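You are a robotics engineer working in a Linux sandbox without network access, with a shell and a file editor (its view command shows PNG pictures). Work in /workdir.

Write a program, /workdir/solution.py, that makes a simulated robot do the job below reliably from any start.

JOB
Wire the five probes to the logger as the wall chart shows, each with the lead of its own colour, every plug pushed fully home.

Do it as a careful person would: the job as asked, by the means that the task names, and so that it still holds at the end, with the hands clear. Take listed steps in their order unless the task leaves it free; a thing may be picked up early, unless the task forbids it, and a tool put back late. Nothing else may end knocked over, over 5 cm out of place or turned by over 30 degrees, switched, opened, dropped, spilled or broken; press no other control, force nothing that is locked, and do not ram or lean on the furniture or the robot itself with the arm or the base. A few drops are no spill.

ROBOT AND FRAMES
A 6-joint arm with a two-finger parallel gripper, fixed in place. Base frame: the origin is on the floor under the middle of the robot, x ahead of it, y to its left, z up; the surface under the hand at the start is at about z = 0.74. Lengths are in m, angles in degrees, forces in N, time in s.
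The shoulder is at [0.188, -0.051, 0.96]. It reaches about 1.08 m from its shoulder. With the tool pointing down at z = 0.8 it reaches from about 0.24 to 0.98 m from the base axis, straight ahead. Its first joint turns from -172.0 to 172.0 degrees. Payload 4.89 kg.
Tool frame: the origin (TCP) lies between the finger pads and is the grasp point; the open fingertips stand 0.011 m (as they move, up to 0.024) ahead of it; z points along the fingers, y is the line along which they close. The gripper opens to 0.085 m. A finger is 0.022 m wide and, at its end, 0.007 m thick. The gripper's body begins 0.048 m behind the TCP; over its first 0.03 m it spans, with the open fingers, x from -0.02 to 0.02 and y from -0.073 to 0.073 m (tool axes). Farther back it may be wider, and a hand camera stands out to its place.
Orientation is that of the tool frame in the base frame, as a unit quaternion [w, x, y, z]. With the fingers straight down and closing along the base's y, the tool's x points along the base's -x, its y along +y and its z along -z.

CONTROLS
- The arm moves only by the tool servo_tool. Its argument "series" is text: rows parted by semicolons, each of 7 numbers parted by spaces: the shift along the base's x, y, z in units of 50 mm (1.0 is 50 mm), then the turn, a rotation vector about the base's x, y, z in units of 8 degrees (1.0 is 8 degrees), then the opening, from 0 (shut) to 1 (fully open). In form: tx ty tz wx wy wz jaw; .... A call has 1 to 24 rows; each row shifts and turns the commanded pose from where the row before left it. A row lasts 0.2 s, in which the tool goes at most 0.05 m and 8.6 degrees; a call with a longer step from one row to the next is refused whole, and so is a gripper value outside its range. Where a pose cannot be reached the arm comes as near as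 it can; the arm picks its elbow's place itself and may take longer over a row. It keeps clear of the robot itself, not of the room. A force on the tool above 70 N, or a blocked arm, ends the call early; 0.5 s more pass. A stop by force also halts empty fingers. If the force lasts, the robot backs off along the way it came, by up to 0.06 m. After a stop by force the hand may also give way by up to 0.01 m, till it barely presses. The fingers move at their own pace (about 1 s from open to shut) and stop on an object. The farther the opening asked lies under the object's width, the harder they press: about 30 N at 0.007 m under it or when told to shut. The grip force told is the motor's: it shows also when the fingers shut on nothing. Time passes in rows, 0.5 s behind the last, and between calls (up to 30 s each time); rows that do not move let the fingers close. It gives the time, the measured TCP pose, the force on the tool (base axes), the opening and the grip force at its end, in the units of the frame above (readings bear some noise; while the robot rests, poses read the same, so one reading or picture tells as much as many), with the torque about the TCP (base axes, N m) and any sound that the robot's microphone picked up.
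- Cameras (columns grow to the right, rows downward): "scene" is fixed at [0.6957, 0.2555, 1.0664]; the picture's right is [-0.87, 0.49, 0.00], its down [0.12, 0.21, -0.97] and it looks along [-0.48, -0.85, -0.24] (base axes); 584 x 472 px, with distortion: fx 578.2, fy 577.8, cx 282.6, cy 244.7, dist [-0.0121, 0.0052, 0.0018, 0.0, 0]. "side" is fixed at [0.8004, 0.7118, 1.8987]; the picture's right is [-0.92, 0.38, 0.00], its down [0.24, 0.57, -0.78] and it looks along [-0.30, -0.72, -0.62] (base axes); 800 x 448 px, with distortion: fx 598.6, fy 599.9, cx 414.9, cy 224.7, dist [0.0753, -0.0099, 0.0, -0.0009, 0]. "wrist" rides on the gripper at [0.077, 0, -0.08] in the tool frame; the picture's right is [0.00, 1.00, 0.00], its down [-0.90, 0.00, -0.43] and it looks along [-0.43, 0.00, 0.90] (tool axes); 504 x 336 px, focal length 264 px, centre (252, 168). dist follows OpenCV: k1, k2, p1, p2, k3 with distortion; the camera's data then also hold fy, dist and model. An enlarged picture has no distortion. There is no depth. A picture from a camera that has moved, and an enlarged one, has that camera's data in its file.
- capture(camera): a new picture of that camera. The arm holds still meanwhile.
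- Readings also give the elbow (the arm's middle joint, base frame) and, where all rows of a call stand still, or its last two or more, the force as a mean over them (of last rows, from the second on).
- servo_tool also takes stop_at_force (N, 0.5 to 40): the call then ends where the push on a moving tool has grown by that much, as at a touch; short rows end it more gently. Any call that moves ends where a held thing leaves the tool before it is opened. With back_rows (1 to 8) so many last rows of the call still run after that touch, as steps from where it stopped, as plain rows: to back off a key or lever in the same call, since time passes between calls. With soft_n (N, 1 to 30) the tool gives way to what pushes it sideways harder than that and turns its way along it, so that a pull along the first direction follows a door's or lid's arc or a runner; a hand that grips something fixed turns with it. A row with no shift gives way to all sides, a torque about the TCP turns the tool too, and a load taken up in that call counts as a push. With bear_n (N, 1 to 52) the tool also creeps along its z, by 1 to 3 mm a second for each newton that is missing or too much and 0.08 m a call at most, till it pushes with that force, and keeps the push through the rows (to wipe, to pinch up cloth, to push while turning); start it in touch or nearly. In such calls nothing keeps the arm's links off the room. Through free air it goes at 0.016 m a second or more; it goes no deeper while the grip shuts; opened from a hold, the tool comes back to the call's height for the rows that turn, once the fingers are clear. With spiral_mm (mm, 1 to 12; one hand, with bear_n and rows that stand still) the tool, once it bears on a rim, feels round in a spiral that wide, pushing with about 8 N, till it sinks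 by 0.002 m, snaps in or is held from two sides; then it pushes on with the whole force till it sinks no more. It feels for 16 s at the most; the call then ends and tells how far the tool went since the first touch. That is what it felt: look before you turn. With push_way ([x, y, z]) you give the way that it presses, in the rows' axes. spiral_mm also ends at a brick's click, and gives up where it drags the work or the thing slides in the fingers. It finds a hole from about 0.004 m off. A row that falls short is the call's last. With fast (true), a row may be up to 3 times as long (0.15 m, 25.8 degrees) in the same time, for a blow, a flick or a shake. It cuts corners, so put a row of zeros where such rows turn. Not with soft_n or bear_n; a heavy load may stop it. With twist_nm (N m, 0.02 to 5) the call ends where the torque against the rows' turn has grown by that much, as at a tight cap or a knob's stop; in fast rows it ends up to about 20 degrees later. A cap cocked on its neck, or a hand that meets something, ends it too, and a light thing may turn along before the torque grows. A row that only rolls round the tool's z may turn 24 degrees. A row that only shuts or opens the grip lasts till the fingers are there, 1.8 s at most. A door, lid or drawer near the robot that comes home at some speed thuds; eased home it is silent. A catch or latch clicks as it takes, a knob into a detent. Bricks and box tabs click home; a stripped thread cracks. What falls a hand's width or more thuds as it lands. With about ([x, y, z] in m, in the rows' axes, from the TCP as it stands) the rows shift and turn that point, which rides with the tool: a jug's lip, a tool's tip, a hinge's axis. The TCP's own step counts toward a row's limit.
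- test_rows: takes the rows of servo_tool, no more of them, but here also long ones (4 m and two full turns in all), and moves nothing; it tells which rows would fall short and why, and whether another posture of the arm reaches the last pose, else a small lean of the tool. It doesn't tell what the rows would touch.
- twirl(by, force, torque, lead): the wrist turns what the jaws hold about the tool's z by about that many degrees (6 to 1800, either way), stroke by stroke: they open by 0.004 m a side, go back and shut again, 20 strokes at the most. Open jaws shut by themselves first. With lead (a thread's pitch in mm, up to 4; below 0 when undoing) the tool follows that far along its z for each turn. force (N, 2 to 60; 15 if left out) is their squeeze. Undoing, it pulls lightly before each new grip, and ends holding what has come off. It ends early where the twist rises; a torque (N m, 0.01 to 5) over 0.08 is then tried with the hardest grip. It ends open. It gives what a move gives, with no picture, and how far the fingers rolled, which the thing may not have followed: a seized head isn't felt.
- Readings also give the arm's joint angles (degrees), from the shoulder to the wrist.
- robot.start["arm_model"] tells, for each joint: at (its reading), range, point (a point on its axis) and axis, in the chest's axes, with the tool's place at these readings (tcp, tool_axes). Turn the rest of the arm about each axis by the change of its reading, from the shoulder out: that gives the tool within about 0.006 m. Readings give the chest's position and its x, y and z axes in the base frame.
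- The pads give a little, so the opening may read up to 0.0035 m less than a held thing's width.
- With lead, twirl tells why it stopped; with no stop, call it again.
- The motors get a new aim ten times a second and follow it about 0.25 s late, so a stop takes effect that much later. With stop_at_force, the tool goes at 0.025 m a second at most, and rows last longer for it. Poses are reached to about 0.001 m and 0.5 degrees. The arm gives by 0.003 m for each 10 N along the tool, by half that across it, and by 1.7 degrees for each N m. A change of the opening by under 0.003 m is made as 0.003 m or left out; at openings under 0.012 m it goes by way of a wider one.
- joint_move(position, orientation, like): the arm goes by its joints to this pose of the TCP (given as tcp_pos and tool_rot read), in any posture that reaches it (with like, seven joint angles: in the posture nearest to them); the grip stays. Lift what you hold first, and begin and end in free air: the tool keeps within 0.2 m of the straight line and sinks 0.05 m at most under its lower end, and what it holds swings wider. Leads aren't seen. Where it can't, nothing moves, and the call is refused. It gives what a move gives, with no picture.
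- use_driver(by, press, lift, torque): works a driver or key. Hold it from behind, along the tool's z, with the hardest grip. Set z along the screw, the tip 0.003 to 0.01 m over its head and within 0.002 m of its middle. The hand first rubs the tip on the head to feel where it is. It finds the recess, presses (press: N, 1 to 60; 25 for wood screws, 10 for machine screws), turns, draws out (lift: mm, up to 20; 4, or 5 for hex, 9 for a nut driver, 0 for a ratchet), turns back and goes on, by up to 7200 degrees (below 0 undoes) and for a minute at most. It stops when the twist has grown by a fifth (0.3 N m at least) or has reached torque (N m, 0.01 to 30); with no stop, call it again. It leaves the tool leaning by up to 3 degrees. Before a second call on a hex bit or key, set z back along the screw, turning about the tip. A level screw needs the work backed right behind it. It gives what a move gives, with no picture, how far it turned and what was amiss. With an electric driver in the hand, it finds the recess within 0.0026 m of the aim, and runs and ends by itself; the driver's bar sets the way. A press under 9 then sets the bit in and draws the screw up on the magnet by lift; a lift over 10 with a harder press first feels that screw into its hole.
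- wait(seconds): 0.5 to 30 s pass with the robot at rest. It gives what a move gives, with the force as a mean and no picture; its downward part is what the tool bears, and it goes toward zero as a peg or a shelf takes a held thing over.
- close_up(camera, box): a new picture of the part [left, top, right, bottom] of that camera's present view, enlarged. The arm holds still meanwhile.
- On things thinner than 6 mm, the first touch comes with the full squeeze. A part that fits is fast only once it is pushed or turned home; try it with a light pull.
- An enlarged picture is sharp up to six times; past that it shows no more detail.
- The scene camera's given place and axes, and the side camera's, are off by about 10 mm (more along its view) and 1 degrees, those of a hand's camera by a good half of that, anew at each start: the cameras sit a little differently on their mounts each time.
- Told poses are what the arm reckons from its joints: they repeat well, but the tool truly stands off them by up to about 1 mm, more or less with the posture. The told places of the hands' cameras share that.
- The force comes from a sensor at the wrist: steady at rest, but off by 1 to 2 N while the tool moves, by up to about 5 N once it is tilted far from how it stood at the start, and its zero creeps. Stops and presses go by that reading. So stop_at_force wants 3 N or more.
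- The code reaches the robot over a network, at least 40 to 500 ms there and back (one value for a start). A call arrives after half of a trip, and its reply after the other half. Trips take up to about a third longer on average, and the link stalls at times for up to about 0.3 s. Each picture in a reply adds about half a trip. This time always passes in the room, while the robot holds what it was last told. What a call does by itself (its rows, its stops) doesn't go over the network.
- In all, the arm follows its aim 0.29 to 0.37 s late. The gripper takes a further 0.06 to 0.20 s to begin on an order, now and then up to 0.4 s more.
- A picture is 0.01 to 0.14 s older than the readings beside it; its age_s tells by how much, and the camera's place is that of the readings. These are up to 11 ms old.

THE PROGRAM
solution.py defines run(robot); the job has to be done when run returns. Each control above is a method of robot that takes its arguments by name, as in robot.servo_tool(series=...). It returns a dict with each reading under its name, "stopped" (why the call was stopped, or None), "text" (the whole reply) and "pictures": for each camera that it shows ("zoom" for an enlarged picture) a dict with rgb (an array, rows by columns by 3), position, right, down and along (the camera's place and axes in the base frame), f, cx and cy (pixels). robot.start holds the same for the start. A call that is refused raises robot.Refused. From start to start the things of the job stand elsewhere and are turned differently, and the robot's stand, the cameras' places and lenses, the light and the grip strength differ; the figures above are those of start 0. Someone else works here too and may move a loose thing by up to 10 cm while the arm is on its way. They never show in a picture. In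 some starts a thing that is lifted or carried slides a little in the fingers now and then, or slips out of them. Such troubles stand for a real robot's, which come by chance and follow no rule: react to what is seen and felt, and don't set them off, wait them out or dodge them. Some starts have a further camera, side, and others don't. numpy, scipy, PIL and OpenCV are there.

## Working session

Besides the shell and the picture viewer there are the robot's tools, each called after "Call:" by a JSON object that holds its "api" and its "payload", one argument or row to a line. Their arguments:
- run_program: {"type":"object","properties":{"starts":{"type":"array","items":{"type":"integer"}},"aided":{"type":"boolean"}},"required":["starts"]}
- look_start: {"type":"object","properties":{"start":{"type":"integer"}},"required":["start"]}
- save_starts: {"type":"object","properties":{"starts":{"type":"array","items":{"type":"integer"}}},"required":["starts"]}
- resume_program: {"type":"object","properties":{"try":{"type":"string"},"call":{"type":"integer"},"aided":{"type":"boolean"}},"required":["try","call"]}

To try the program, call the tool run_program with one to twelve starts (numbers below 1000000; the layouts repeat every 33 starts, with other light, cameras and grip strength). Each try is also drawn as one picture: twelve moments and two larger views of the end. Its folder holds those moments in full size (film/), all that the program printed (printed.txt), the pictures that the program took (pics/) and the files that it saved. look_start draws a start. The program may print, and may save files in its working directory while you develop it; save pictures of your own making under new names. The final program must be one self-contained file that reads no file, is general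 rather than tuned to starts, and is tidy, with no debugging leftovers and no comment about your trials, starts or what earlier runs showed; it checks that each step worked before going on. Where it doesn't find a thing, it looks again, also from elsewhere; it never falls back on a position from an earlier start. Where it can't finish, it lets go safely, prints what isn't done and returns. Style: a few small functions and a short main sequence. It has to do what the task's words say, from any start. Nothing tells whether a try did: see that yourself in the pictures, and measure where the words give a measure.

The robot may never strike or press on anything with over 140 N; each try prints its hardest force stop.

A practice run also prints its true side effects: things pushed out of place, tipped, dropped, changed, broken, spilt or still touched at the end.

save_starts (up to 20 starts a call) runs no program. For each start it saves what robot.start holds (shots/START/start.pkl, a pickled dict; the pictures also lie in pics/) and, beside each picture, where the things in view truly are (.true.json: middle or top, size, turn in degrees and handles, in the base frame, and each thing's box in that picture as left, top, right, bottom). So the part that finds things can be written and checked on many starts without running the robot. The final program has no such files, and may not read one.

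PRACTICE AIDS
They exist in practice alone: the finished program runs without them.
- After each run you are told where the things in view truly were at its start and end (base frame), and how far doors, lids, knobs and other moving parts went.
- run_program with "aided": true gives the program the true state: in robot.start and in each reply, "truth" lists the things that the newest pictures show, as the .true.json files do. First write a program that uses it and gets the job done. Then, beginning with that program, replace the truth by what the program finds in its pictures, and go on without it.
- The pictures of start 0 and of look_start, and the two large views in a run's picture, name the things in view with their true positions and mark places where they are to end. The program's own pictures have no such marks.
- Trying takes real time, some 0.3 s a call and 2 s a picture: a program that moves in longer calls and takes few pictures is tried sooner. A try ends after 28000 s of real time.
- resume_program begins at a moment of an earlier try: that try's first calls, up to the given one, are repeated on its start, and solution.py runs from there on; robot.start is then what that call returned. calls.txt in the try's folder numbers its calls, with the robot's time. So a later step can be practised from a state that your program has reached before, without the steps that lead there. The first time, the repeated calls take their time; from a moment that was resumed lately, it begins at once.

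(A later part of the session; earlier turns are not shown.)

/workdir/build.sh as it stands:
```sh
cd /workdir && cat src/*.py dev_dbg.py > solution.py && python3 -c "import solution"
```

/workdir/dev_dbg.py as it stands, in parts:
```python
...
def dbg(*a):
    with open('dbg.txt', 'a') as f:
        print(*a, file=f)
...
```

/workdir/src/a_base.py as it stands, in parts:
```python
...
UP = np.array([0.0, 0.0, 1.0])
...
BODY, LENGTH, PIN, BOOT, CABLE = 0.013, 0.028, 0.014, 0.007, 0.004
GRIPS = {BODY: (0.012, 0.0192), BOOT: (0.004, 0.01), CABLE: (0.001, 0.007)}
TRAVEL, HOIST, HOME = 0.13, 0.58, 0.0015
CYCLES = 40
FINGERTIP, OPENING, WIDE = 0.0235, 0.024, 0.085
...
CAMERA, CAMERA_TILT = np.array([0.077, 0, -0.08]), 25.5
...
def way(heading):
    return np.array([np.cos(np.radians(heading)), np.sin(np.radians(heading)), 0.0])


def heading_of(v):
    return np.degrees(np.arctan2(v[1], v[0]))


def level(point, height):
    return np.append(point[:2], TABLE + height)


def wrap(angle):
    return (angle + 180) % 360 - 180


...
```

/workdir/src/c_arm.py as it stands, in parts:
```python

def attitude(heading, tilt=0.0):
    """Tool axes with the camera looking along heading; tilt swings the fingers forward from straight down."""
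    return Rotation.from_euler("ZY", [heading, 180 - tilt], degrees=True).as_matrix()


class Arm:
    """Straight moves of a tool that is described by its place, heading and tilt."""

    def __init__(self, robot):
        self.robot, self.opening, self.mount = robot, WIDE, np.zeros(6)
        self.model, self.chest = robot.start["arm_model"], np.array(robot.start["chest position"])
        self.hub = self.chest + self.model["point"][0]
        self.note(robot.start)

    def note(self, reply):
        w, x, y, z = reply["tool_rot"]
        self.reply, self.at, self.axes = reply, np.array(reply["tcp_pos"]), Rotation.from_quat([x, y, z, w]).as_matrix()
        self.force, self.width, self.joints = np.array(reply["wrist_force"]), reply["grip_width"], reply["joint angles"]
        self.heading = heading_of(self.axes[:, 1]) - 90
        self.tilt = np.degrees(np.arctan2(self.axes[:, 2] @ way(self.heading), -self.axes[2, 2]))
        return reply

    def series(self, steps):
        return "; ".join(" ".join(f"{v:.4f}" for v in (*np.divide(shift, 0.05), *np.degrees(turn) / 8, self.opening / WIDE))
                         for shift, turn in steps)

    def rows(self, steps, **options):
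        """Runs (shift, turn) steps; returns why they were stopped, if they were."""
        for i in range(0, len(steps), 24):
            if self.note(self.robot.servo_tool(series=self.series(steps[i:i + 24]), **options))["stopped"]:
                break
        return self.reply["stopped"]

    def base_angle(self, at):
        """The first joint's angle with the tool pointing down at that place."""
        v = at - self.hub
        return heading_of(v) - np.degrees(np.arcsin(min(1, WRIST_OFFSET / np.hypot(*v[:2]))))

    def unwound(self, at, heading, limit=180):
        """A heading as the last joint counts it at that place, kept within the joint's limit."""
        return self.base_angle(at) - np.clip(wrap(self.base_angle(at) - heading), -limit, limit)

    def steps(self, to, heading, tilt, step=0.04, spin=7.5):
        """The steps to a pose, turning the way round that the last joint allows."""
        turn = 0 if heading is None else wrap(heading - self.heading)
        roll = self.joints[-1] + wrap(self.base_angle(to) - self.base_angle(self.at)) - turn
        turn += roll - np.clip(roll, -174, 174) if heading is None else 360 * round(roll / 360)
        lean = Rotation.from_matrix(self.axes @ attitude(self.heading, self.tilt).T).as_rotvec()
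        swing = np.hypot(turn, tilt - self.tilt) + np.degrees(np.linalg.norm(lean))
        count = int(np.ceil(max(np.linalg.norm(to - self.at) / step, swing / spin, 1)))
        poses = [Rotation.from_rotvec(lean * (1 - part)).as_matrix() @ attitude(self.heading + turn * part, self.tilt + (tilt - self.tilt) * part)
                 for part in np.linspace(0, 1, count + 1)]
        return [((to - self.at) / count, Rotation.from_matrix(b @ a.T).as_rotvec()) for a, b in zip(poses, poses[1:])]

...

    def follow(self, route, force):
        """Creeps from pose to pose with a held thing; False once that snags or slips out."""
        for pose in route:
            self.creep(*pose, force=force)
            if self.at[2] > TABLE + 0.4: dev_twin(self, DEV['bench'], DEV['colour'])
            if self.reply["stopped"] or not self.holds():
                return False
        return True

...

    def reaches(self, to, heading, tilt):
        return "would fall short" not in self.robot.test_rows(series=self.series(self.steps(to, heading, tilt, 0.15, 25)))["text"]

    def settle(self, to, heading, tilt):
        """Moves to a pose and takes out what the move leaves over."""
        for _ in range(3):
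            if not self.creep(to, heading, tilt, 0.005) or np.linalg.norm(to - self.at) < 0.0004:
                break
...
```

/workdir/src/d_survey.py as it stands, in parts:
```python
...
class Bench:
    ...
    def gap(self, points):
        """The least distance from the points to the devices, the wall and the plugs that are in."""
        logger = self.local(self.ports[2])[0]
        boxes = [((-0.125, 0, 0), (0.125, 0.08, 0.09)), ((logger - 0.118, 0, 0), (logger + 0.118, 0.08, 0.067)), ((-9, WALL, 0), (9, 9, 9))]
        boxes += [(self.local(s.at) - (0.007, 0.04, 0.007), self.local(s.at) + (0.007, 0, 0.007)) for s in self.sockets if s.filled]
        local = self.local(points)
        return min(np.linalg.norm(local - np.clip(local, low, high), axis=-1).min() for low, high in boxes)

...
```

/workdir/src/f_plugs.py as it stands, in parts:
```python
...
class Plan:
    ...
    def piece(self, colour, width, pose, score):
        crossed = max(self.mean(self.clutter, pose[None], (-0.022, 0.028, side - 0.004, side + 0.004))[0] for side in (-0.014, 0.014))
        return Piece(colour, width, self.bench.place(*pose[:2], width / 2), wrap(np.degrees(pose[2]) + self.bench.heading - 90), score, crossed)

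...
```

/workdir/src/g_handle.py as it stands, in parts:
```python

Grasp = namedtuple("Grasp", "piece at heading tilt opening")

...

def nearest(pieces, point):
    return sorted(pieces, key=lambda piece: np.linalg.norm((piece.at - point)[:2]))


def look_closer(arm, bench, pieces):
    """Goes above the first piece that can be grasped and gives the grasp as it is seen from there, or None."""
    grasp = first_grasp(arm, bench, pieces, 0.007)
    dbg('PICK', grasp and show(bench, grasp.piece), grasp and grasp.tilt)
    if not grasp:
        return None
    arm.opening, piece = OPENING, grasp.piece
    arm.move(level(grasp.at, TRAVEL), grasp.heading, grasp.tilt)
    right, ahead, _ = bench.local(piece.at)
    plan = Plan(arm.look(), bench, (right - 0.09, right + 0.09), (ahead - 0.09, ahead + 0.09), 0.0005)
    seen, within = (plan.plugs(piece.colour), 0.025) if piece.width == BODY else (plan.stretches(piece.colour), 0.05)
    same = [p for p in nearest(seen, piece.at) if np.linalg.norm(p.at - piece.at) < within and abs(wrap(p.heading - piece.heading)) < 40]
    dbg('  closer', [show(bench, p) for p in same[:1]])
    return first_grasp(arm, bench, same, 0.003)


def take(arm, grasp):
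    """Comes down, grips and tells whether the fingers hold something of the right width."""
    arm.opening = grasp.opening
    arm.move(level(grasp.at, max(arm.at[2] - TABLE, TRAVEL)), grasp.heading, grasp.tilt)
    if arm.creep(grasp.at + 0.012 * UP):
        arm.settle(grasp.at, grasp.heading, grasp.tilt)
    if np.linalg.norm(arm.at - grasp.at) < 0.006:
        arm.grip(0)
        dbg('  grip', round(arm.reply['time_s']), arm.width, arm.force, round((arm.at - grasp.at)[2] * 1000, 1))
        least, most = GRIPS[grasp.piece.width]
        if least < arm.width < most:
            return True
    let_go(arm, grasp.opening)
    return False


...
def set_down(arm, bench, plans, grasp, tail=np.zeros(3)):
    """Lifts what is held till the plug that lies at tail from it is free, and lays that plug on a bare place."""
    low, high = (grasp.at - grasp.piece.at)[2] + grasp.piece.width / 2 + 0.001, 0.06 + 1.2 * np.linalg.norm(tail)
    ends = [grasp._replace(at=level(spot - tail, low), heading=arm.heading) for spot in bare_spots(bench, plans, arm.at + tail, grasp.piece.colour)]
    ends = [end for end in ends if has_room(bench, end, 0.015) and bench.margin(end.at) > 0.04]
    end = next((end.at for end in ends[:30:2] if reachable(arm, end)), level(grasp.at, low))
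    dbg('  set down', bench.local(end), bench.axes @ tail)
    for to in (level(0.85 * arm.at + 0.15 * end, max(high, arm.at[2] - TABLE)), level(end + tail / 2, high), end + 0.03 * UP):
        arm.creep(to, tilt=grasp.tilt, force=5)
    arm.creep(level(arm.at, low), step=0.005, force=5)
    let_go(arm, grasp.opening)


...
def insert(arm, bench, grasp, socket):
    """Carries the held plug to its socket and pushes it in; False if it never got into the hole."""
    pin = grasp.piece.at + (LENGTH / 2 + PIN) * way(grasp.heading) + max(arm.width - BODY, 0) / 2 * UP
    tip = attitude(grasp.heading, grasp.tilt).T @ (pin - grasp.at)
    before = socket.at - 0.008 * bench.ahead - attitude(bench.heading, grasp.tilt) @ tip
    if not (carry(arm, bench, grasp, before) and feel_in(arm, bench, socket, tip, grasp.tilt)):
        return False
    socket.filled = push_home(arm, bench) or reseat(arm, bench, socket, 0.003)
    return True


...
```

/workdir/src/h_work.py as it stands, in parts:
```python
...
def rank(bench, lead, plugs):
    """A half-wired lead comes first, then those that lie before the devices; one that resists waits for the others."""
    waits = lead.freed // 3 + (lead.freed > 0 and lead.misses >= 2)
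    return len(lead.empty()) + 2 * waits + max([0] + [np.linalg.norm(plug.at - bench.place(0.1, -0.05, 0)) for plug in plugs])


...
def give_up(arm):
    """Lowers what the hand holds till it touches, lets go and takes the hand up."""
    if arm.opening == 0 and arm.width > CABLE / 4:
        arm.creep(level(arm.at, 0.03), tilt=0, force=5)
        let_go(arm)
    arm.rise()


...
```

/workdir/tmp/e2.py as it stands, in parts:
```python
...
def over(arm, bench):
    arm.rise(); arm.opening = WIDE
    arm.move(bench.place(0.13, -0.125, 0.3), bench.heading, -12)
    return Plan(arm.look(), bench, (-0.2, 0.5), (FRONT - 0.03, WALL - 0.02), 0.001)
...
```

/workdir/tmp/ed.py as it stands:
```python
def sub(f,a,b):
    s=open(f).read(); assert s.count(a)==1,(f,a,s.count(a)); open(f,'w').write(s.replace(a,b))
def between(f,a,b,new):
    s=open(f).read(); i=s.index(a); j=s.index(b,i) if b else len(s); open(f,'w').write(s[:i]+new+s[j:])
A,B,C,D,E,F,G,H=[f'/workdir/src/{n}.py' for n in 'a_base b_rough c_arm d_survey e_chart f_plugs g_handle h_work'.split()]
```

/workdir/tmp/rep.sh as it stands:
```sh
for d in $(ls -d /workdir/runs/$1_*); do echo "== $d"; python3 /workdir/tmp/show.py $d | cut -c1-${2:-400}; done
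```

View /workdir/tmp/a.png

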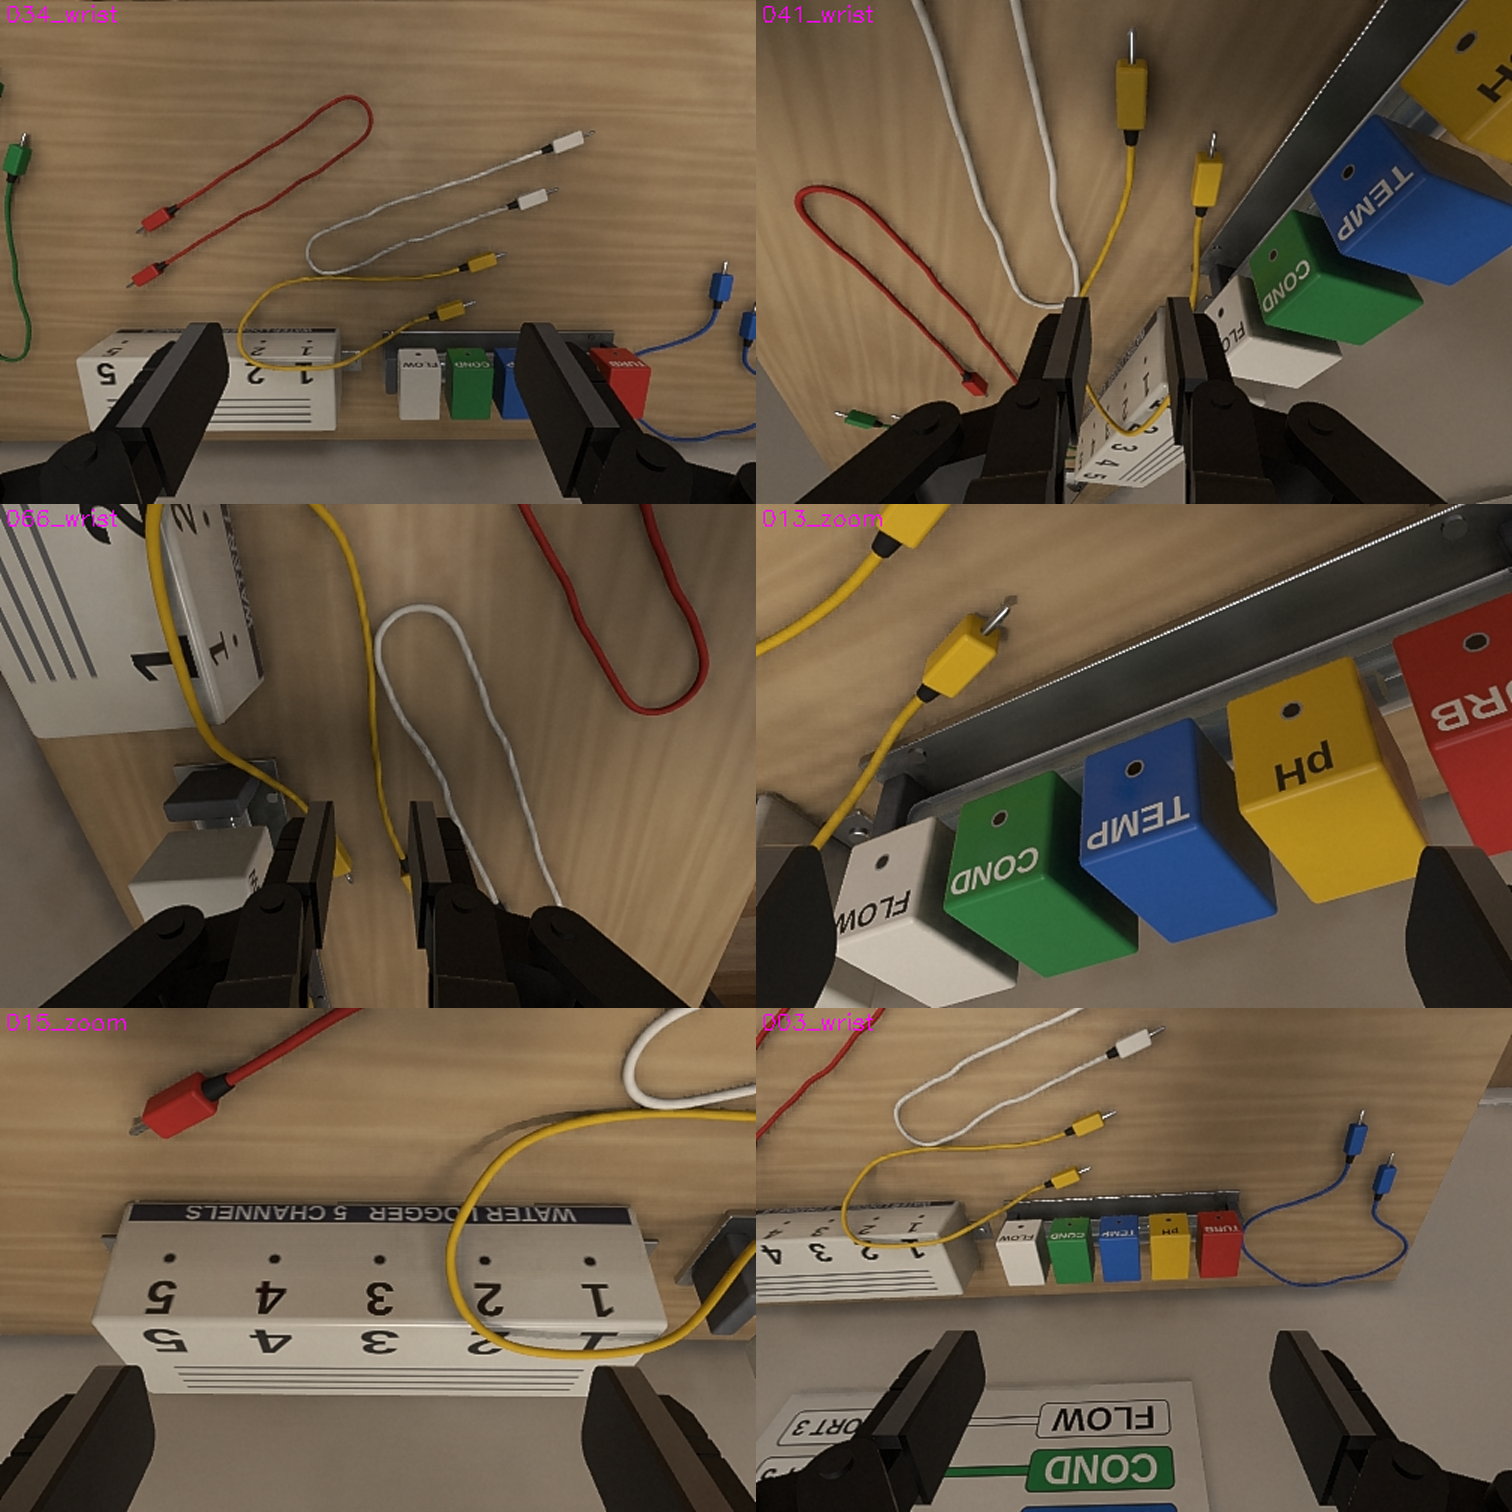

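View /workdir/tmp/layouts.png

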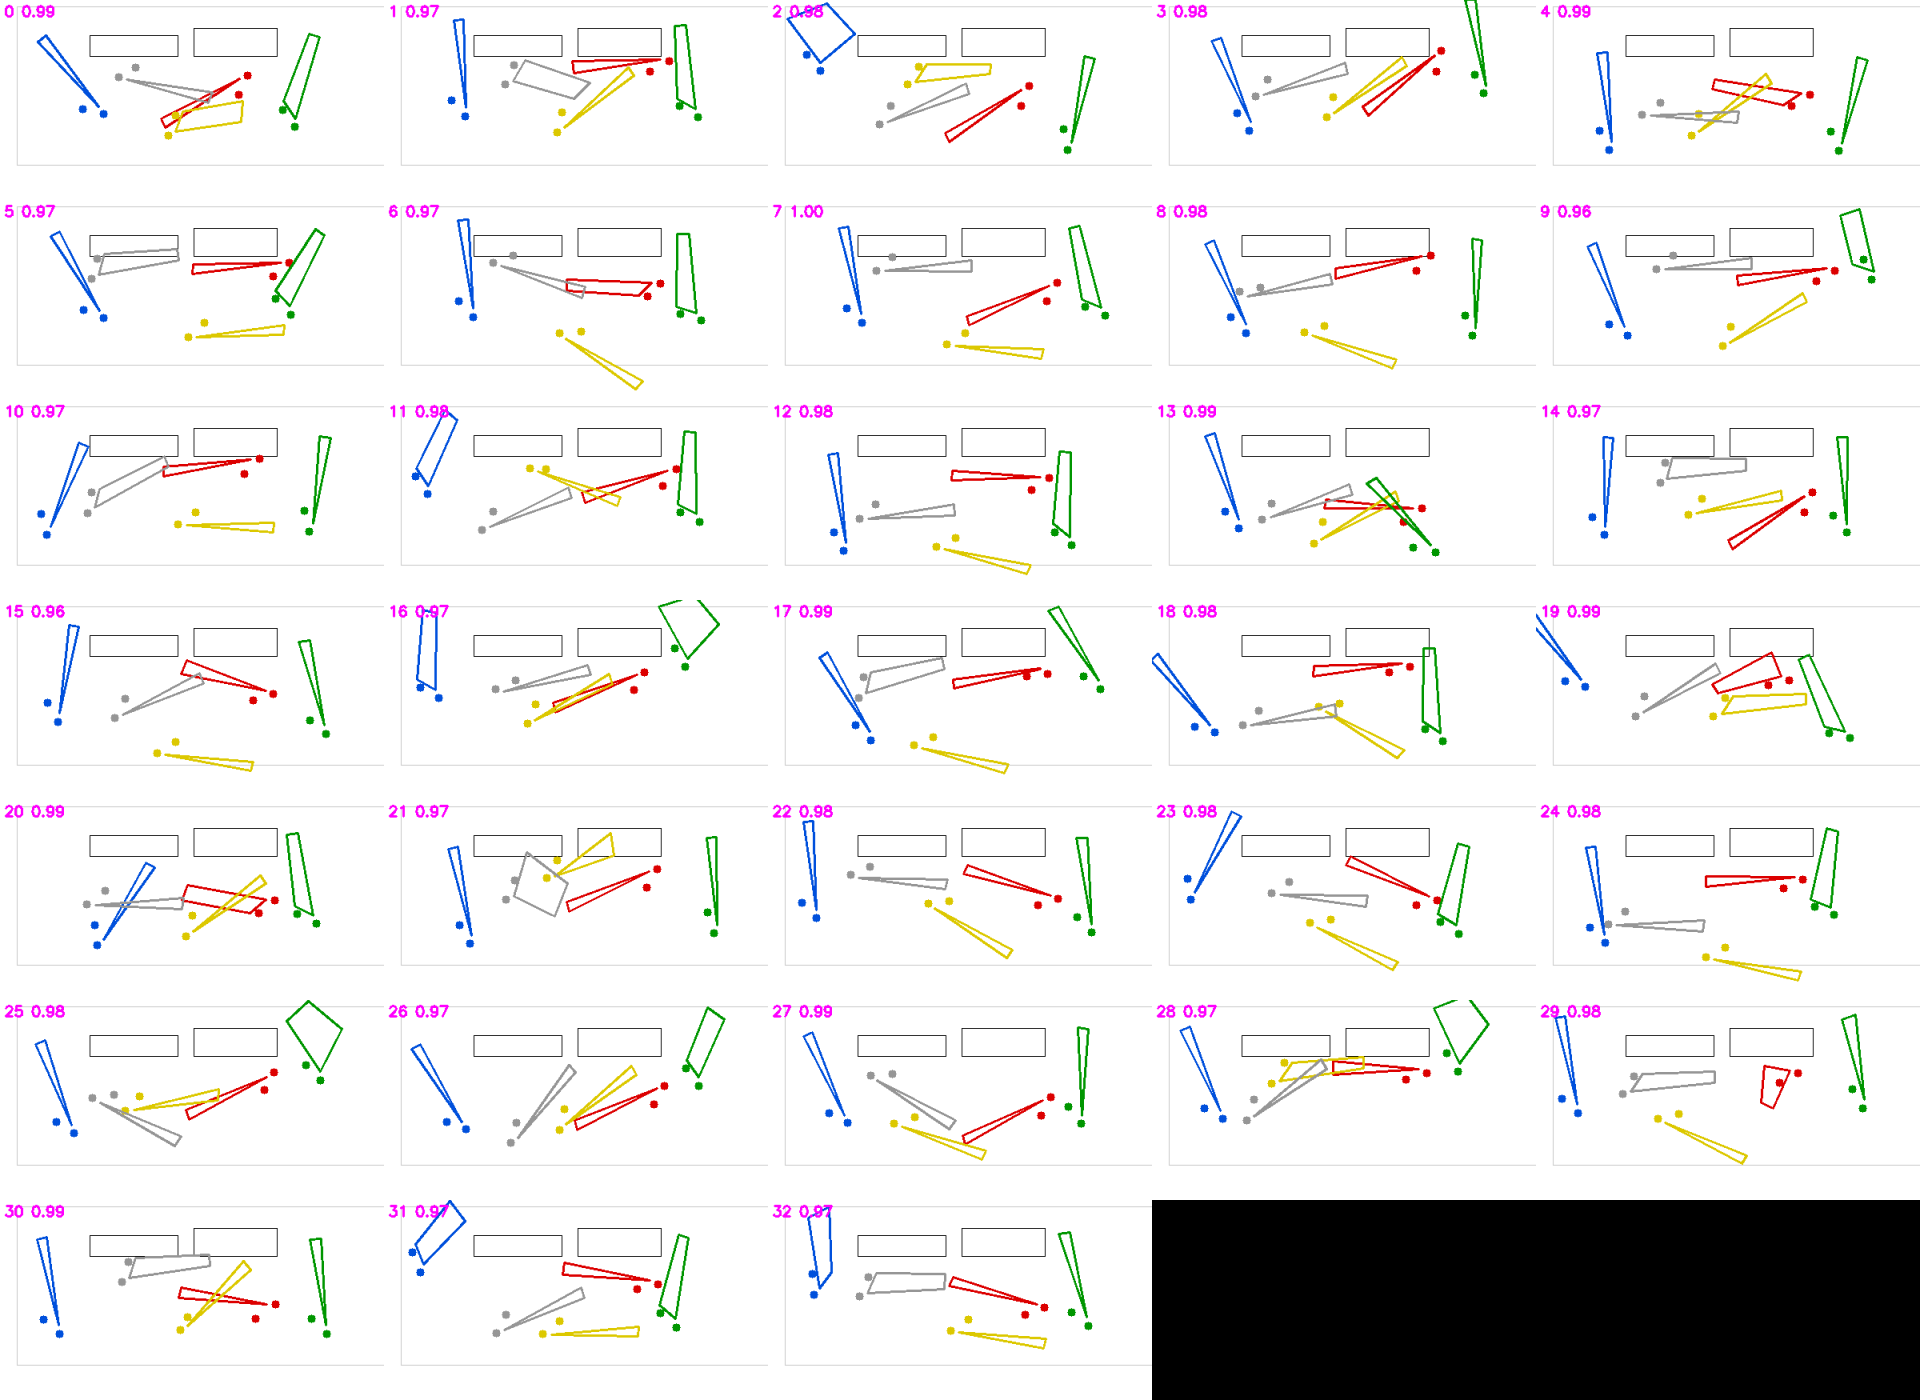

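```bash
cd /workdir; mkdir -p tmp/src_v037; cp src/*.py tmp/src_v037/; python3 - <<'E'
exec(open('tmp/ed.py').read())
sub(A,'CABLE: (0.001, 0.007)}','CABLE: (0.001, 0.0192)}')
sub(A,'CYCLES = 40','CYCLES = 50')
sub(C,'''def attitude(heading, tilt=0.0):
    """Tool axes with the camera looking along heading; tilt swings the fingers forward from straight down."""
    return Rotation.from_euler("ZY", [heading, 180 - tilt], degrees=True).as_matrix()''','''def attitude(heading, tilt=0.0, lean=0.0):
    """Tool axes with the camera looking along heading; tilt swings the fingers forward from straight down, lean sideways."""
    return Rotation.from_euler("ZXY", [heading, lean, 180 - tilt], degrees=True).as_matrix()''')
sub(C,'described by its place, heading and tilt','described by its place, heading, tilt and lean')
sub(C,'''        w, x, y, z = reply["tool_rot"]
        self.reply, self.at, self.axes = reply, np.array(reply["tcp_pos"]), Rotation.from_quat([x, y, z, w]).as_matrix()
''','''        turn = Rotation.from_quat(np.roll(reply["tool_rot"], -1))
        self.reply, self.at, self.axes = reply, np.array(reply["tcp_pos"]), turn.as_matrix()
''')
sub(C,'''        self.heading = heading_of(self.axes[:, 1]) - 90
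        self.tilt = np.degrees(np.arctan2(self.axes[:, 2] @ way(self.heading), -self.axes[2, 2]))
''','''        self.heading, self.lean, pitch = turn.as_euler("ZXY", degrees=True)
        self.tilt = wrap(180 - pitch)
''')
s=open(C).read()
i,j=s.index('    def steps('),s.index('    def follow(')
s=s[:i]+'''    def steps(self, to, heading, tilt, lean, step, spin):
        """The steps to a pose, turning the way round that the last joint allows; angles left open are kept."""
        turn = 0 if heading is None else wrap(heading - self.heading)
        roll = self.joints[-1] + wrap(self.base_angle(to) - self.base_angle(self.at)) - turn
        turn += roll - np.clip(roll, -174, 174) if heading is None else 360 * round(roll / 360)
        swing = np.array([turn, 0, 0] if tilt is None else [turn, tilt - self.tilt, lean - self.lean])
        count = int(np.ceil(max(np.linalg.norm(to - self.at) / step, np.linalg.norm(swing) / spin, 1)))
        poses = [attitude(*(self.heading, self.tilt, self.lean) + swing * part) for part in np.linspace(0, 1, count + 1)]
        return [((to - self.at) / count, Rotation.from_matrix(b @ a.T).as_rotvec()) for a, b in zip(poses, poses[1:])]

    def move(self, to, heading=None, tilt=None, lean=0, step=0.04, **options):
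        """Moves to a pose and tells whether it got there."""
        stopped = self.rows(self.steps(to, heading, tilt, lean, step, 7.5), **options)
        if stopped or np.linalg.norm(to - self.at) > 0.005:
            dbg('   !move', round(self.reply['time_s']), stopped and stopped[:70], self.at - to, self.force)
        return not stopped and np.linalg.norm(to - self.at) < 0.005

    def creep(self, *pose, step=0.02, force=8):
        """A slow move that ends at a touch."""
        return self.move(*pose, step=step, stop_at_force=force)

'''+s[j:]
open(C,'w').write(s)
sub(C,'''    def reaches(self, to, heading, tilt):
        return "would fall short" not in self.robot.test_rows(series=self.series(self.steps(to, heading, tilt, 0.15, 25)))["text"]

    def settle(self, to, heading, tilt):
        """Moves to a pose and takes out what the move leaves over."""
        for _ in range(3):
            if not self.creep(to, heading, tilt, 0.005) or''','''    def reaches(self, *pose):
        return "would fall short" not in self.robot.test_rows(series=self.series(self.steps(*pose, 0.15, 25)))["text"]

    def settle(self, to, *angles):
        """Moves to a pose and takes out what the move leaves over."""
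        for _ in range(3):
            if not self.creep(to, *angles, step=0.005) or''')
s=open(G).read()
i,j=s.index('Grasp = namedtuple'),s.index('def nearest(')
s=s[:i]+'''class Grasp(namedtuple("Grasp", "piece at heading tilt lean opening")):
    @property
    def angles(self):
        return self.heading, self.tilt, self.lean


def grasp_of(arm, piece, tilt=0, lean=0):
    """A grasp of a plug's body, or of a cable, by its sides."""
    heading = arm.unwound(piece.at, piece.heading, 172)
    raised = 0.008 * np.sin(np.radians([tilt, abs(lean)])).sum() - 0.002
    tips = piece.at + (tilt / 7000 - 0.004) * way(heading) + raised * UP
    return Grasp(piece, tips - FINGERTIP * attitude(heading, tilt, lean)[:, 2], heading, tilt, lean, piece.width + 0.011)


def has_room(bench, grasp, least):
    """Whether the hand and its camera can come down to a grasp."""
    hand = [(x * wide, y * (span + grasp.opening / 2), FINGERTIP - up)
            for up, wide, span in HAND for x in (-1, 0, 1) for y in np.linspace(-1, 1, 9)]
    hand += list(CAMERA + list(itertools.product((-0.018, 0.018), repeat=3)))
    hand = grasp.at + hand @ attitude(*grasp.angles).T
    return all(bench.gap(hand + up * UP) > least for up in (0, 0.02, 0.04, 0.06))


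def reachable(arm, grasp):
    return all(arm.reaches(at, *grasp.angles) for at in (grasp.at, level(grasp.at, TRAVEL)))


def first_grasp(arm, bench, pieces, least):
    """The most upright grasp that has room, of the first piece that has one."""
    grasps = (grasp_of(arm, piece, tilt, lean) for piece in pieces
              for lean in ((0, 13, -13) if piece.width == BODY else (0,)) for tilt in (0, 10, 20, 30))
    return next((grasp for grasp in grasps if has_room(bench, grasp, least) and reachable(arm, grasp)), None)


'''+s[j:]
open(G,'w').write(s)
sub(G,"grasp and grasp.tilt)","grasp and grasp.tilt, grasp and grasp.lean or '')")
sub(G,"arm.move(level(grasp.at, TRAVEL), grasp.heading, grasp.tilt)","arm.move(level(grasp.at, TRAVEL), *grasp.angles)")
sub(G,"TRAVEL)), grasp.heading, grasp.tilt)","TRAVEL)), *grasp.angles)")
sub(G,"arm.settle(grasp.at, grasp.heading, grasp.tilt)","arm.settle(grasp.at, *grasp.angles)")
sub(G,"low), heading=arm.heading)","low), heading=arm.heading, lean=0)")
sub(G,"arm.creep(to, tilt=grasp.tilt, force=5)","arm.creep(to, None, grasp.tilt, force=5)")
sub(G,"tip = attitude(grasp.heading, grasp.tilt).T","tip = attitude(*grasp.angles).T")
sub(H,"arm.creep(level(arm.at, 0.03), tilt=0, force=5)","arm.creep(level(arm.at, 0.03), None, 0, force=5)")
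sub(H,"waits = lead.freed // 3 +","waits = lead.freed // 5 +")
E
sh build.sh; grep -n "creep(\|\.move(" src/*.py | grep -n "tilt=\|heading=" ; cat tmp/show.py | head -60
```

```text
import sys,re
d=sys.argv[1]; a=int(sys.argv[2]) if len(sys.argv)>2 else 0; b=int(sys.argv[3]) if len(sys.argv)>3 else 999
cyc=[]; outs=[]
for l in open(d+'/dbg.txt'):
    l=re.sub(r'\s+',' ',l.strip()).replace("'","").replace('[ ','[').replace(' ]',']').replace('stopped in row ','r')
    l=re.sub(r': the force on the tool changed by as much as was as\w*','F',l).replace('it sank and bears again, or is held from t','sank')
    l=re.sub(r'(\d\.\d)\d+(?=[ \]])',r'\1',l) if l.startswith(('push','spiral')) else re.sub(r'(\d\.\d\d\d)\d+(?=[ \]])',r'\1',l) if l.startswith(('!move','set','hoist')) else l
    if l.startswith('out'): outs.append(l); continue
    if l.startswith('push') and cyc[-1][-1].startswith('!move'): cyc[-1].pop()
    if l.startswith('SCAN') or not cyc: cyc.append([])
    cyc[-1].append(l)
n=0; oks=[]
for i,c in enumerate(cyc):
    if not a<=i<=b: continue
    ok=any(l.startswith("push True") for l in c) and not any(l.startswith(("unplug","set",'!move','push False')) for l in c)
    if ok and len(sys.argv)<=2: oks.append(f"{i}:"+[l[5] for l in c if l.startswith('PICK')][0])
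    else: print(i,' | '.join(c if len(sys.argv)>2 else [c[0].split('[')[0]]+c[1:]))
print('OK',*oks)
vals=[(float(l.split()[-2]),float(l.split()[-1]),l) for l in outs]
if vals: print('outs',len(vals),min(v[0] for v in vals),max(v[0] for v in vals),min(v[1] for v in vals),[v[2] for v in vals if abs(v[0])>1.2 or v[1]<0.6])
print(open(d+'/printed.txt').read()[-300:].strip())
```

Call:
{"api": "run_program", "payload": {
  "starts": [68,1007,38,39]
}}

```text
start 68: the program ran to its end; ended at 749 s after 357 calls; force stops 0; side effects: none; picture: runs/041_start68/film.png
truly, at the start (base frame, m): red lead middle [0.251, -0.574, 0.743]; red plug middle [0.227, -0.74, 0.746], turned -113.0 degrees; red plug middle [0.2, -0.686, 0.746], turned -102.0 degrees; yellow lead middle [0.393, -0.623, 0.768]; yellow plug middle [0.461, -0.486, 0.746], turned -41.0 degrees; yellow plug middle [0.478, -0.544, 0.746], turned -72.0 degrees; blue lead middle [0.746, -0.417, 0.743]; blue plug middle [0.656, -0.329, 0.746], turned -175.0 degrees; blue plug middle [0.716, -0.33, 0.746], turned -176.0 degrees; green lead middle [0.111, -0.839, 0.743]; green plug middle [0.018, -0.699, 0.746], turned 120.0 degrees; green plug middle [0.069, -0.731, 0.746], turned 79.0 degrees; white lead middle [0.378, -0.51, 0.743]; white plug middle [0.43, -0.351, 0.746], turned 82.0 degrees; white plug middle [0.448, -0.409, 0.746], turned 48.0 degrees
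truly, at the end (base frame, m): red lead middle [0.406, -0.503, 0.757]; red plug middle [0.349, -0.687, 0.774], turned -124.0 degrees; red plug middle [0.587, -0.45, 0.801], turned -113.0 degrees; yellow lead middle [0.356, -0.555, 0.757]; yellow plug middle [0.554, -0.482, 0.801], turned -127.0 degrees; yellow plug middle [0.284, -0.752, 0.774], turned 45.0 degrees; blue lead middle [0.382, -0.497, 0.758]; blue plug middle [0.522, -0.515, 0.801], turned -135.0 degrees; blue plug middle [0.382, -0.655, 0.774], turned -98.0 degrees; green lead middle [0.294, -0.593, 0.76]; green plug middle [0.489, -0.547, 0.801], turned -132.0 degrees; green plug middle [0.252, -0.785, 0.774], turned -76.0 degrees; white lead middle [0.335, -0.552, 0.756]; white plug middle [0.457, -0.58, 0.801], turned -116.0 degrees; white plug middle [0.317, -0.72, 0.774], turned -121.0 degrees
All ten plugs are home.

start 1007: the program ran to its end; ended at 1226 s after 578 calls; force stops 0; side effects: none; picture: runs/041_start1007/film.png
truly, at the start (base frame, m): red lead middle [0.137, -0.632, 0.743]; red plug middle [0.025, -0.75, 0.746], turned 40.0 degrees; red plug middle [0.061, -0.702, 0.747], turned 11.0 degrees; yellow lead middle [0.011, -0.427, 0.743]; yellow plug middle [0.15, -0.337, 0.746], turned -20.0 degrees; yellow plug middle [0.128, -0.393, 0.746], turned 11.0 degrees; blue lead middle [0.406, -0.312, 0.743]; blue plug middle [0.247, -0.26, 0.746], turned 156.0 degrees; blue plug middle [0.307, -0.261, 0.746], turned 115.0 degrees; green lead middle [0.045, -0.876, 0.75]; green plug middle [-0.112, -0.825, 0.746], turned -108.0 degrees; green plug middle [-0.052, -0.817, 0.746], turned -70.0 degrees; white lead middle [0.309, -0.472, 0.743]; white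 plug middle [0.356, -0.322, 0.746], turned 99.0 degrees; white plug middle [0.388, -0.373, 0.746], turned 58.0 degrees
truly, at the end (base frame, m): red lead middle [0.231, -0.479, 0.767]; red plug middle [0.41, -0.414, 0.801], turned 43.0 degrees; red plug middle [0.173, -0.652, 0.774], turned 45.0 degrees; yellow lead middle [0.197, -0.533, 0.758]; yellow plug middle [0.108, -0.717, 0.774], turned 11.0 degrees; yellow plug middle [0.378, -0.447, 0.801], turned -127.0 degrees; blue lead middle [0.171, -0.486, 0.755]; blue plug middle [0.345, -0.479, 0.801], turned -123.0 degrees; blue plug middle [0.205, -0.619, 0.774], turned -79.0 degrees; green lead middle [0.14, -0.557, 0.764]; green plug middle [0.075, -0.749, 0.774], turned -136.0 degrees; green plug middle [0.312, -0.512, 0.801], turned 39.0 degrees; white lead middle [0.13, -0.519, 0.758]; white plug middle [0.28, -0.544, 0.801], turned -134.0 degrees; white plug middle [0.14, -0.684, 0.774], turned 81.0 degrees
All ten plugs are home.

start 38: the program ran to its end; ended at 823 s after 433 calls; force stops 0; side effects: none; picture: runs/041_start38/film.png
truly, at the start (base frame, m): red lead middle [0.166, -0.735, 0.743]; red plug middle [0.059, -0.863, 0.746], turned -159.0 degrees; red plug middle [0.064, -0.803, 0.746], turned -132.0 degrees; yellow lead middle [0.009, -0.642, 0.743]; yellow plug middle [0.114, -0.511, 0.746], turned 25.0 degrees; yellow plug middle [0.11, -0.572, 0.746], turned 64.0 degrees; blue lead middle [0.485, -0.417, 0.743]; blue plug middle [0.322, -0.378, 0.746], turned 161.0 degrees; blue plug middle [0.378, -0.356, 0.746], turned 133.0 degrees; green lead middle [0.031, -0.89, 0.743]; green plug middle [-0.047, -0.761, 0.746], turned 160.0 degrees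; green plug middle [0.014, -0.763, 0.746], turned 92.0 degrees; white lead middle [0.363, -0.576, 0.743]; white plug middle [0.424, -0.434, 0.746], turned 104.0 degrees; white plug middle [0.454, -0.486, 0.746], turned 51.0 degrees
truly, at the end (base frame, m): red lead middle [0.283, -0.567, 0.762]; red plug middle [0.208, -0.758, 0.774], turned -98.0 degrees; red plug middle [0.445, -0.52, 0.801], turned 45.0 degrees; yellow lead middle [0.229, -0.628, 0.757]; yellow plug middle [0.413, -0.553, 0.801], turned 17.0 degrees; yellow plug middle [0.143, -0.823, 0.774], turned -47.0 degrees; blue lead middle [0.248, -0.574, 0.755]; blue plug middle [0.24, -0.725, 0.774], turned 13.0 degrees; blue plug middle [0.38, -0.585, 0.801], turned -6.0 degrees; green lead middle [0.186, -0.661, 0.767]; green plug middle [0.11, -0.856, 0.774], turned -47.0 degrees; green plug middle [0.348, -0.618, 0.801], turned -112.0 degrees; white lead middle [0.18, -0.615, 0.755]; white plug middle [0.315, -0.651, 0.801], turned 37.0 degrees; white plug middle [0.175, -0.791, 0.774], turned 33.0 degrees
All ten plugs are home.

start 39: the program ran to its end; ended at 1121 s after 520 calls; force stops 0; side effects: none; picture: runs/041_start39/film.png
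truly, at the start (base frame, m): red lead middle [0.269, -0.6, 0.744]; red plug middle [0.163, -0.72, 0.746], turned 110.0 degrees; red plug middle [0.161, -0.67, 0.746], turned 148.0 degrees; yellow lead middle [0.091, -0.463, 0.741]; yellow plug middle [0.25, -0.414, 0.746], turned -74.0 degrees; yellow plug middle [0.213, -0.462, 0.746], turned -65.0 degrees; blue lead middle [0.587, -0.356, 0.743]; blue plug middle [0.449, -0.262, 0.746], turned 140.0 degrees; blue plug middle [0.509, -0.261, 0.746], turned 113.0 degrees; green lead middle [0.148, -0.798, 0.743]; green plug middle [0.008, -0.736, 0.746], turned -164.0 degrees; green plug middle [0.06, -0.706, 0.746], turned 144.0 degrees; white lead middle [0.382, -0.494, 0.743]; white plug middle [0.524, -0.408, 0.746], turned -12.0 degrees; white plug middle [0.502, -0.463, 0.746], turned -101.0 degrees
truly, at the end (base frame, m): red lead middle [0.362, -0.468, 0.756]; red plug middle [0.314, -0.652, 0.774], turned 27.0 degrees; red plug middle [0.552, -0.414, 0.801], turned -131.0 degrees; yellow lead middle [0.322, -0.517, 0.765]; yellow plug middle [0.519, -0.447, 0.801], turned -134.0 degrees; yellow plug middle [0.249, -0.717, 0.774], turned 37.0 degrees; blue lead middle [0.325, -0.495, 0.756]; blue plug middle [0.346, -0.619, 0.774], turned 26.0 degrees; blue plug middle [0.487, -0.479, 0.801], turned 47.0 degrees; green lead middle [0.26, -0.553, 0.764]; green plug middle [0.454, -0.512, 0.801], turned 37.0 degrees; green plug middle [0.216, -0.749, 0.774], turned -6.0 degrees; white lead middle [0.286, -0.524, 0.757]; white plug middle [0.421, -0.544, 0.801], turned -135.0 degrees; white plug middle [0.281, -0.684, 0.774], turned 22.0 degrees
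All ten plugs are home.
```

```bash
cd /workdir; sh tmp/rep.sh 041 900
```

```text
== /workdir/runs/041_start1007
0 !move 97 None  | !move 98 None [0.013 0.074 0.025] [1.6 0.6 -0.3]
3 SCAN 254  | PICK None None | PICK w(-0.117 -0.114 125 s0.78 c0.22) 0 | closer [w(-0.118 -0.117 126 s0.95 c0.24)] | PICK w~(-0.049 -0.078 -75 s0.70 c0.18) 30 | closer [w~(-0.051 -0.077 -75 s0.82)] | grip 276 0.0032 [-1.5 1. 11.5] 1.3 | set down [0.011 -0.162 0.025] [-0.051 0.022 0.] | !move 291 r7F [0.000 -0.000 0.000] [0.4 -1.1 0.8]
8 SCAN 595  | PICK None None | PICK None None | PICK r~(0.177 -0.054 -85 s0.96 c0.29) 10 | closer [r~(0.178 -0.052 -85 s0.99 c0.12)] | grip 614 0.0036 [-2. 3. 9.3] 0.9 | set down [0.142 -0.129 0.025] [0.237 0.009 0.] | !move 627 r15: the held thing left the tool; the commanded pose is [0.001 -0.001 -0.030] [-0.3 -0.1 -1.]
9 SCAN 659  | PICK r(0.140 -0.075 174 s0.77 c0.15) 0 -13 | closer [r(0.141 -0.085 176 s0.65 c0.14)] | grip 677 0.0168 [0. -0.2 -0.4] 0.1 | hoist [0.26 -0.2 0.] | spiral 2 [-0.9 20.7 -9.9] sank None | push False -11.3 [0.5 -4.7 0.5] 0.0 | grip 751 0.0 [0.8 0.3 -0.1] -0.2
10 SCAN 762  | PICK None None | PICK r(0.238 -0.185 -107 s0.81) 0 | closer [r(0.250 -0.187 -110 s0.78 c0.04)] | grip 776 0.0128 [-0.1 0.4 -1.] -0.6 | hoist [0.26 -0.2 0.] | spiral 2 [0.6 10.3 4.7] sank None | push False -11.3 [1.3 -4.8 2.] -3.0 | grip 854 0.0 [0.5 0.1 -0.3] 0.1
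14 SCAN 1106  | PICK r(0.242 -0.169 160 s0.81 c0.26) 0 | closer [r(0.241 -0.177 168 s0.63 c0.18)] | grip 1122 0.018 [0.5 -0.3 -0.3] 0.1 | spiral 2 [-3.3 15.9 2.7] None | push False -10.6 [0.2 -3.6 -0.2] -2.3 | !move 1163 r2F [0.000 0.000 -0.006] [-1.1 1.2 1.9] | grip 1173 0.0 [0.4 0. -0.3] -0.1
OK 1:y 2:y 4:w 5:w 6:b 7:b 11:g 12:g 13:r 15:r
outs 10 -0.2 0.6 0.98 []
All ten plugs are home.
== /workdir/runs/041_start38
0 SCAN 30  | PICK y(0.183 -0.213 91 s0.89) 0 | closer [y(0.182 -0.213 92 s0.91 c0.15)] | PICK y(0.137 -0.254 92 s0.87) 0 | closer [y(0.136 -0.253 90 s0.92)] | grip 46 0.0132 [0.2 -0.3 -0.1] 0.5 | hoist [0.28 -0.2 0.] | spiral 2 [-0.0 10.0 0.5] sank None | push True -11.6 [-0.0 -4.3 -0.4] -1.0 | !move 106 r2F [-0.000 -0.000 -0.009] [-0.3 -1.5 0.]
2 SCAN 165  | PICK w(-0.137 -0.086 122 s0.86 c0.13) 0 | closer [w(-0.138 -0.087 122 s0.98 c0.11)] | PICK None None | PICK w~(-0.090 -0.061 -75 s0.50 c0.14) 30 | closer [w~(-0.083 -0.058 -75 s0.84)] | !move 185 r3F [0.000 0.000 0.002] [-0.1 -0.2 -0.1] | grip 186 0.0027 [-0.6 0. -0.4] 1.9 | set down [-0.005 -0.112 0.025] [-0.054 -0.027 0.]
7 SCAN 497  | PICK r(0.420 -0.044 -90 s0.85 c0.13) 0 13 | closer [r(0.422 -0.044 -90 s0.95 c0.15)] | PICK r(0.373 -0.083 -90 s0.82 c0.14) 0 | closer [r(0.377 -0.083 -91 s0.96 c0.14)] | PICK r~(0.349 -0.082 90 s0.52 c0.19) 10 | closer [r~(0.347 -0.082 90 s0.82)] | grip 522 0.0081 [-2.4 1.7 5.3] 1.4 | set down [0.246 -0.178 0.024] [0.073 0.038 0.]
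10 SCAN 688  | PICK g(0.384 -0.145 -180 s0.84) 0 | closer [g(0.385 -0.145 -180 s0.95)] | grip 705 0.0129 [-0.7 -1.3 -0.7] 0.5 | hoist [0.3 -0.2 0.] | spiral 2 [-0.0 8.0 0.6] sank None | push True -11.7 [3.1 -2.7 -1.] -0.7 | !move 765 r2F [0.000 0.000 -0.009] [-1.2 -0.2 -0.5]
OK 1:y 3:w 4:w 5:b 6:b 8:r 9:r 11:g
outs 10 -0.6 0.4 0.9 []
All ten plugs are home.
== /workdir/runs/041_start39
0 SCAN 38  | PICK None None | PICK None None | PICK w~(-0.023 -0.056 70 s0.95) 30 | closer [w~(-0.025 -0.055 70 s0.91)] | grip 60 0.0037 [-2. -0.5 13.9] 1.8 | set down [-0.008 -0.141 0.025] [-0.051 0.021 0.] | !move 66 None [0.000 0.001 -0.005] [0.2 -0.3 -0.7] | !move 76 r6F [-0.000 0. 0.000] [0.3 0.3 1.2]
5 SCAN 385  | PICK r(0.327 -0.077 -70 s0.85 c0.56) 0 | closer [r(0.325 -0.077 -68 s0.95 c0.49)] | PICK r(0.291 -0.096 124 s0.70 c0.47) 0 | closer [r(0.290 -0.097 129 s0.66 c0.65)] | PICK r~(0.232 -0.124 -70 s0.77 c0.54) 0 | closer [r~(0.198 -0.113 -85 s0.68 c0.43)] | !move 417 r3F [0.000 0. 0.004] [-0.8 -1. 2.3] | grip 419 0.0 [-1.9 0.3 1.8] 3.9
6 SCAN 433  | PICK r(0.326 -0.077 -71 s0.85 c0.45) 0 | closer [r(0.325 -0.078 -68 s0.87 c0.48)] | grip 449 0.0133 [5.2 -8.6 8.7] 1.4 | hoist [0.24 -0.22 0.] | !move 452 r3F [0.007 -0.006 -0.085] [1.5 -3.5 -2.] | !move 454 r2F [0.000 -0.001 -0.013] [2. -5.7 -2.6] | set down [0.36 -0.12 0.029] [0. 0. 0.] | !move 456 r1F [0.003 0.000 -0.000] [3.4 -7.5 -4.] | !move 458 r2F [0.041 0.002 0.017] [4.7 -9.2 -4.3] | !move 459 r1F [0.037 0.002 0.017] [0.1 -0.4 -1.2]
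13 SCAN 955  | PICK None None
14 SCAN 964  | PICK None None | grip 982 0.0133 [-1. -3.4 -0.2] 0.1 | unplug True [0.4 -1.6 0.] pop | hoist [0.3 -0.2 0.] | spiral 2 [-0.2 9.6 0.1] sank None | push True -13.8 [1.9 -1.2 1.1] -3.7
OK 1:w 2:w 3:y 4:y 7:r 8:r 9:b 10:b 11:g 12:g 15:y
outs 20 -0.4 12.8 -0.03 ['out port 4 12.8 -0.03']
All ten plugs are home.
== /workdir/runs/041_start68
OK 0:y 1:y 2:w 3:w 4:r 5:r 6:b 7:b 8:g 9:g
outs 10 -0.6 -0.2 0.95 []
All ten plugs are home.
```

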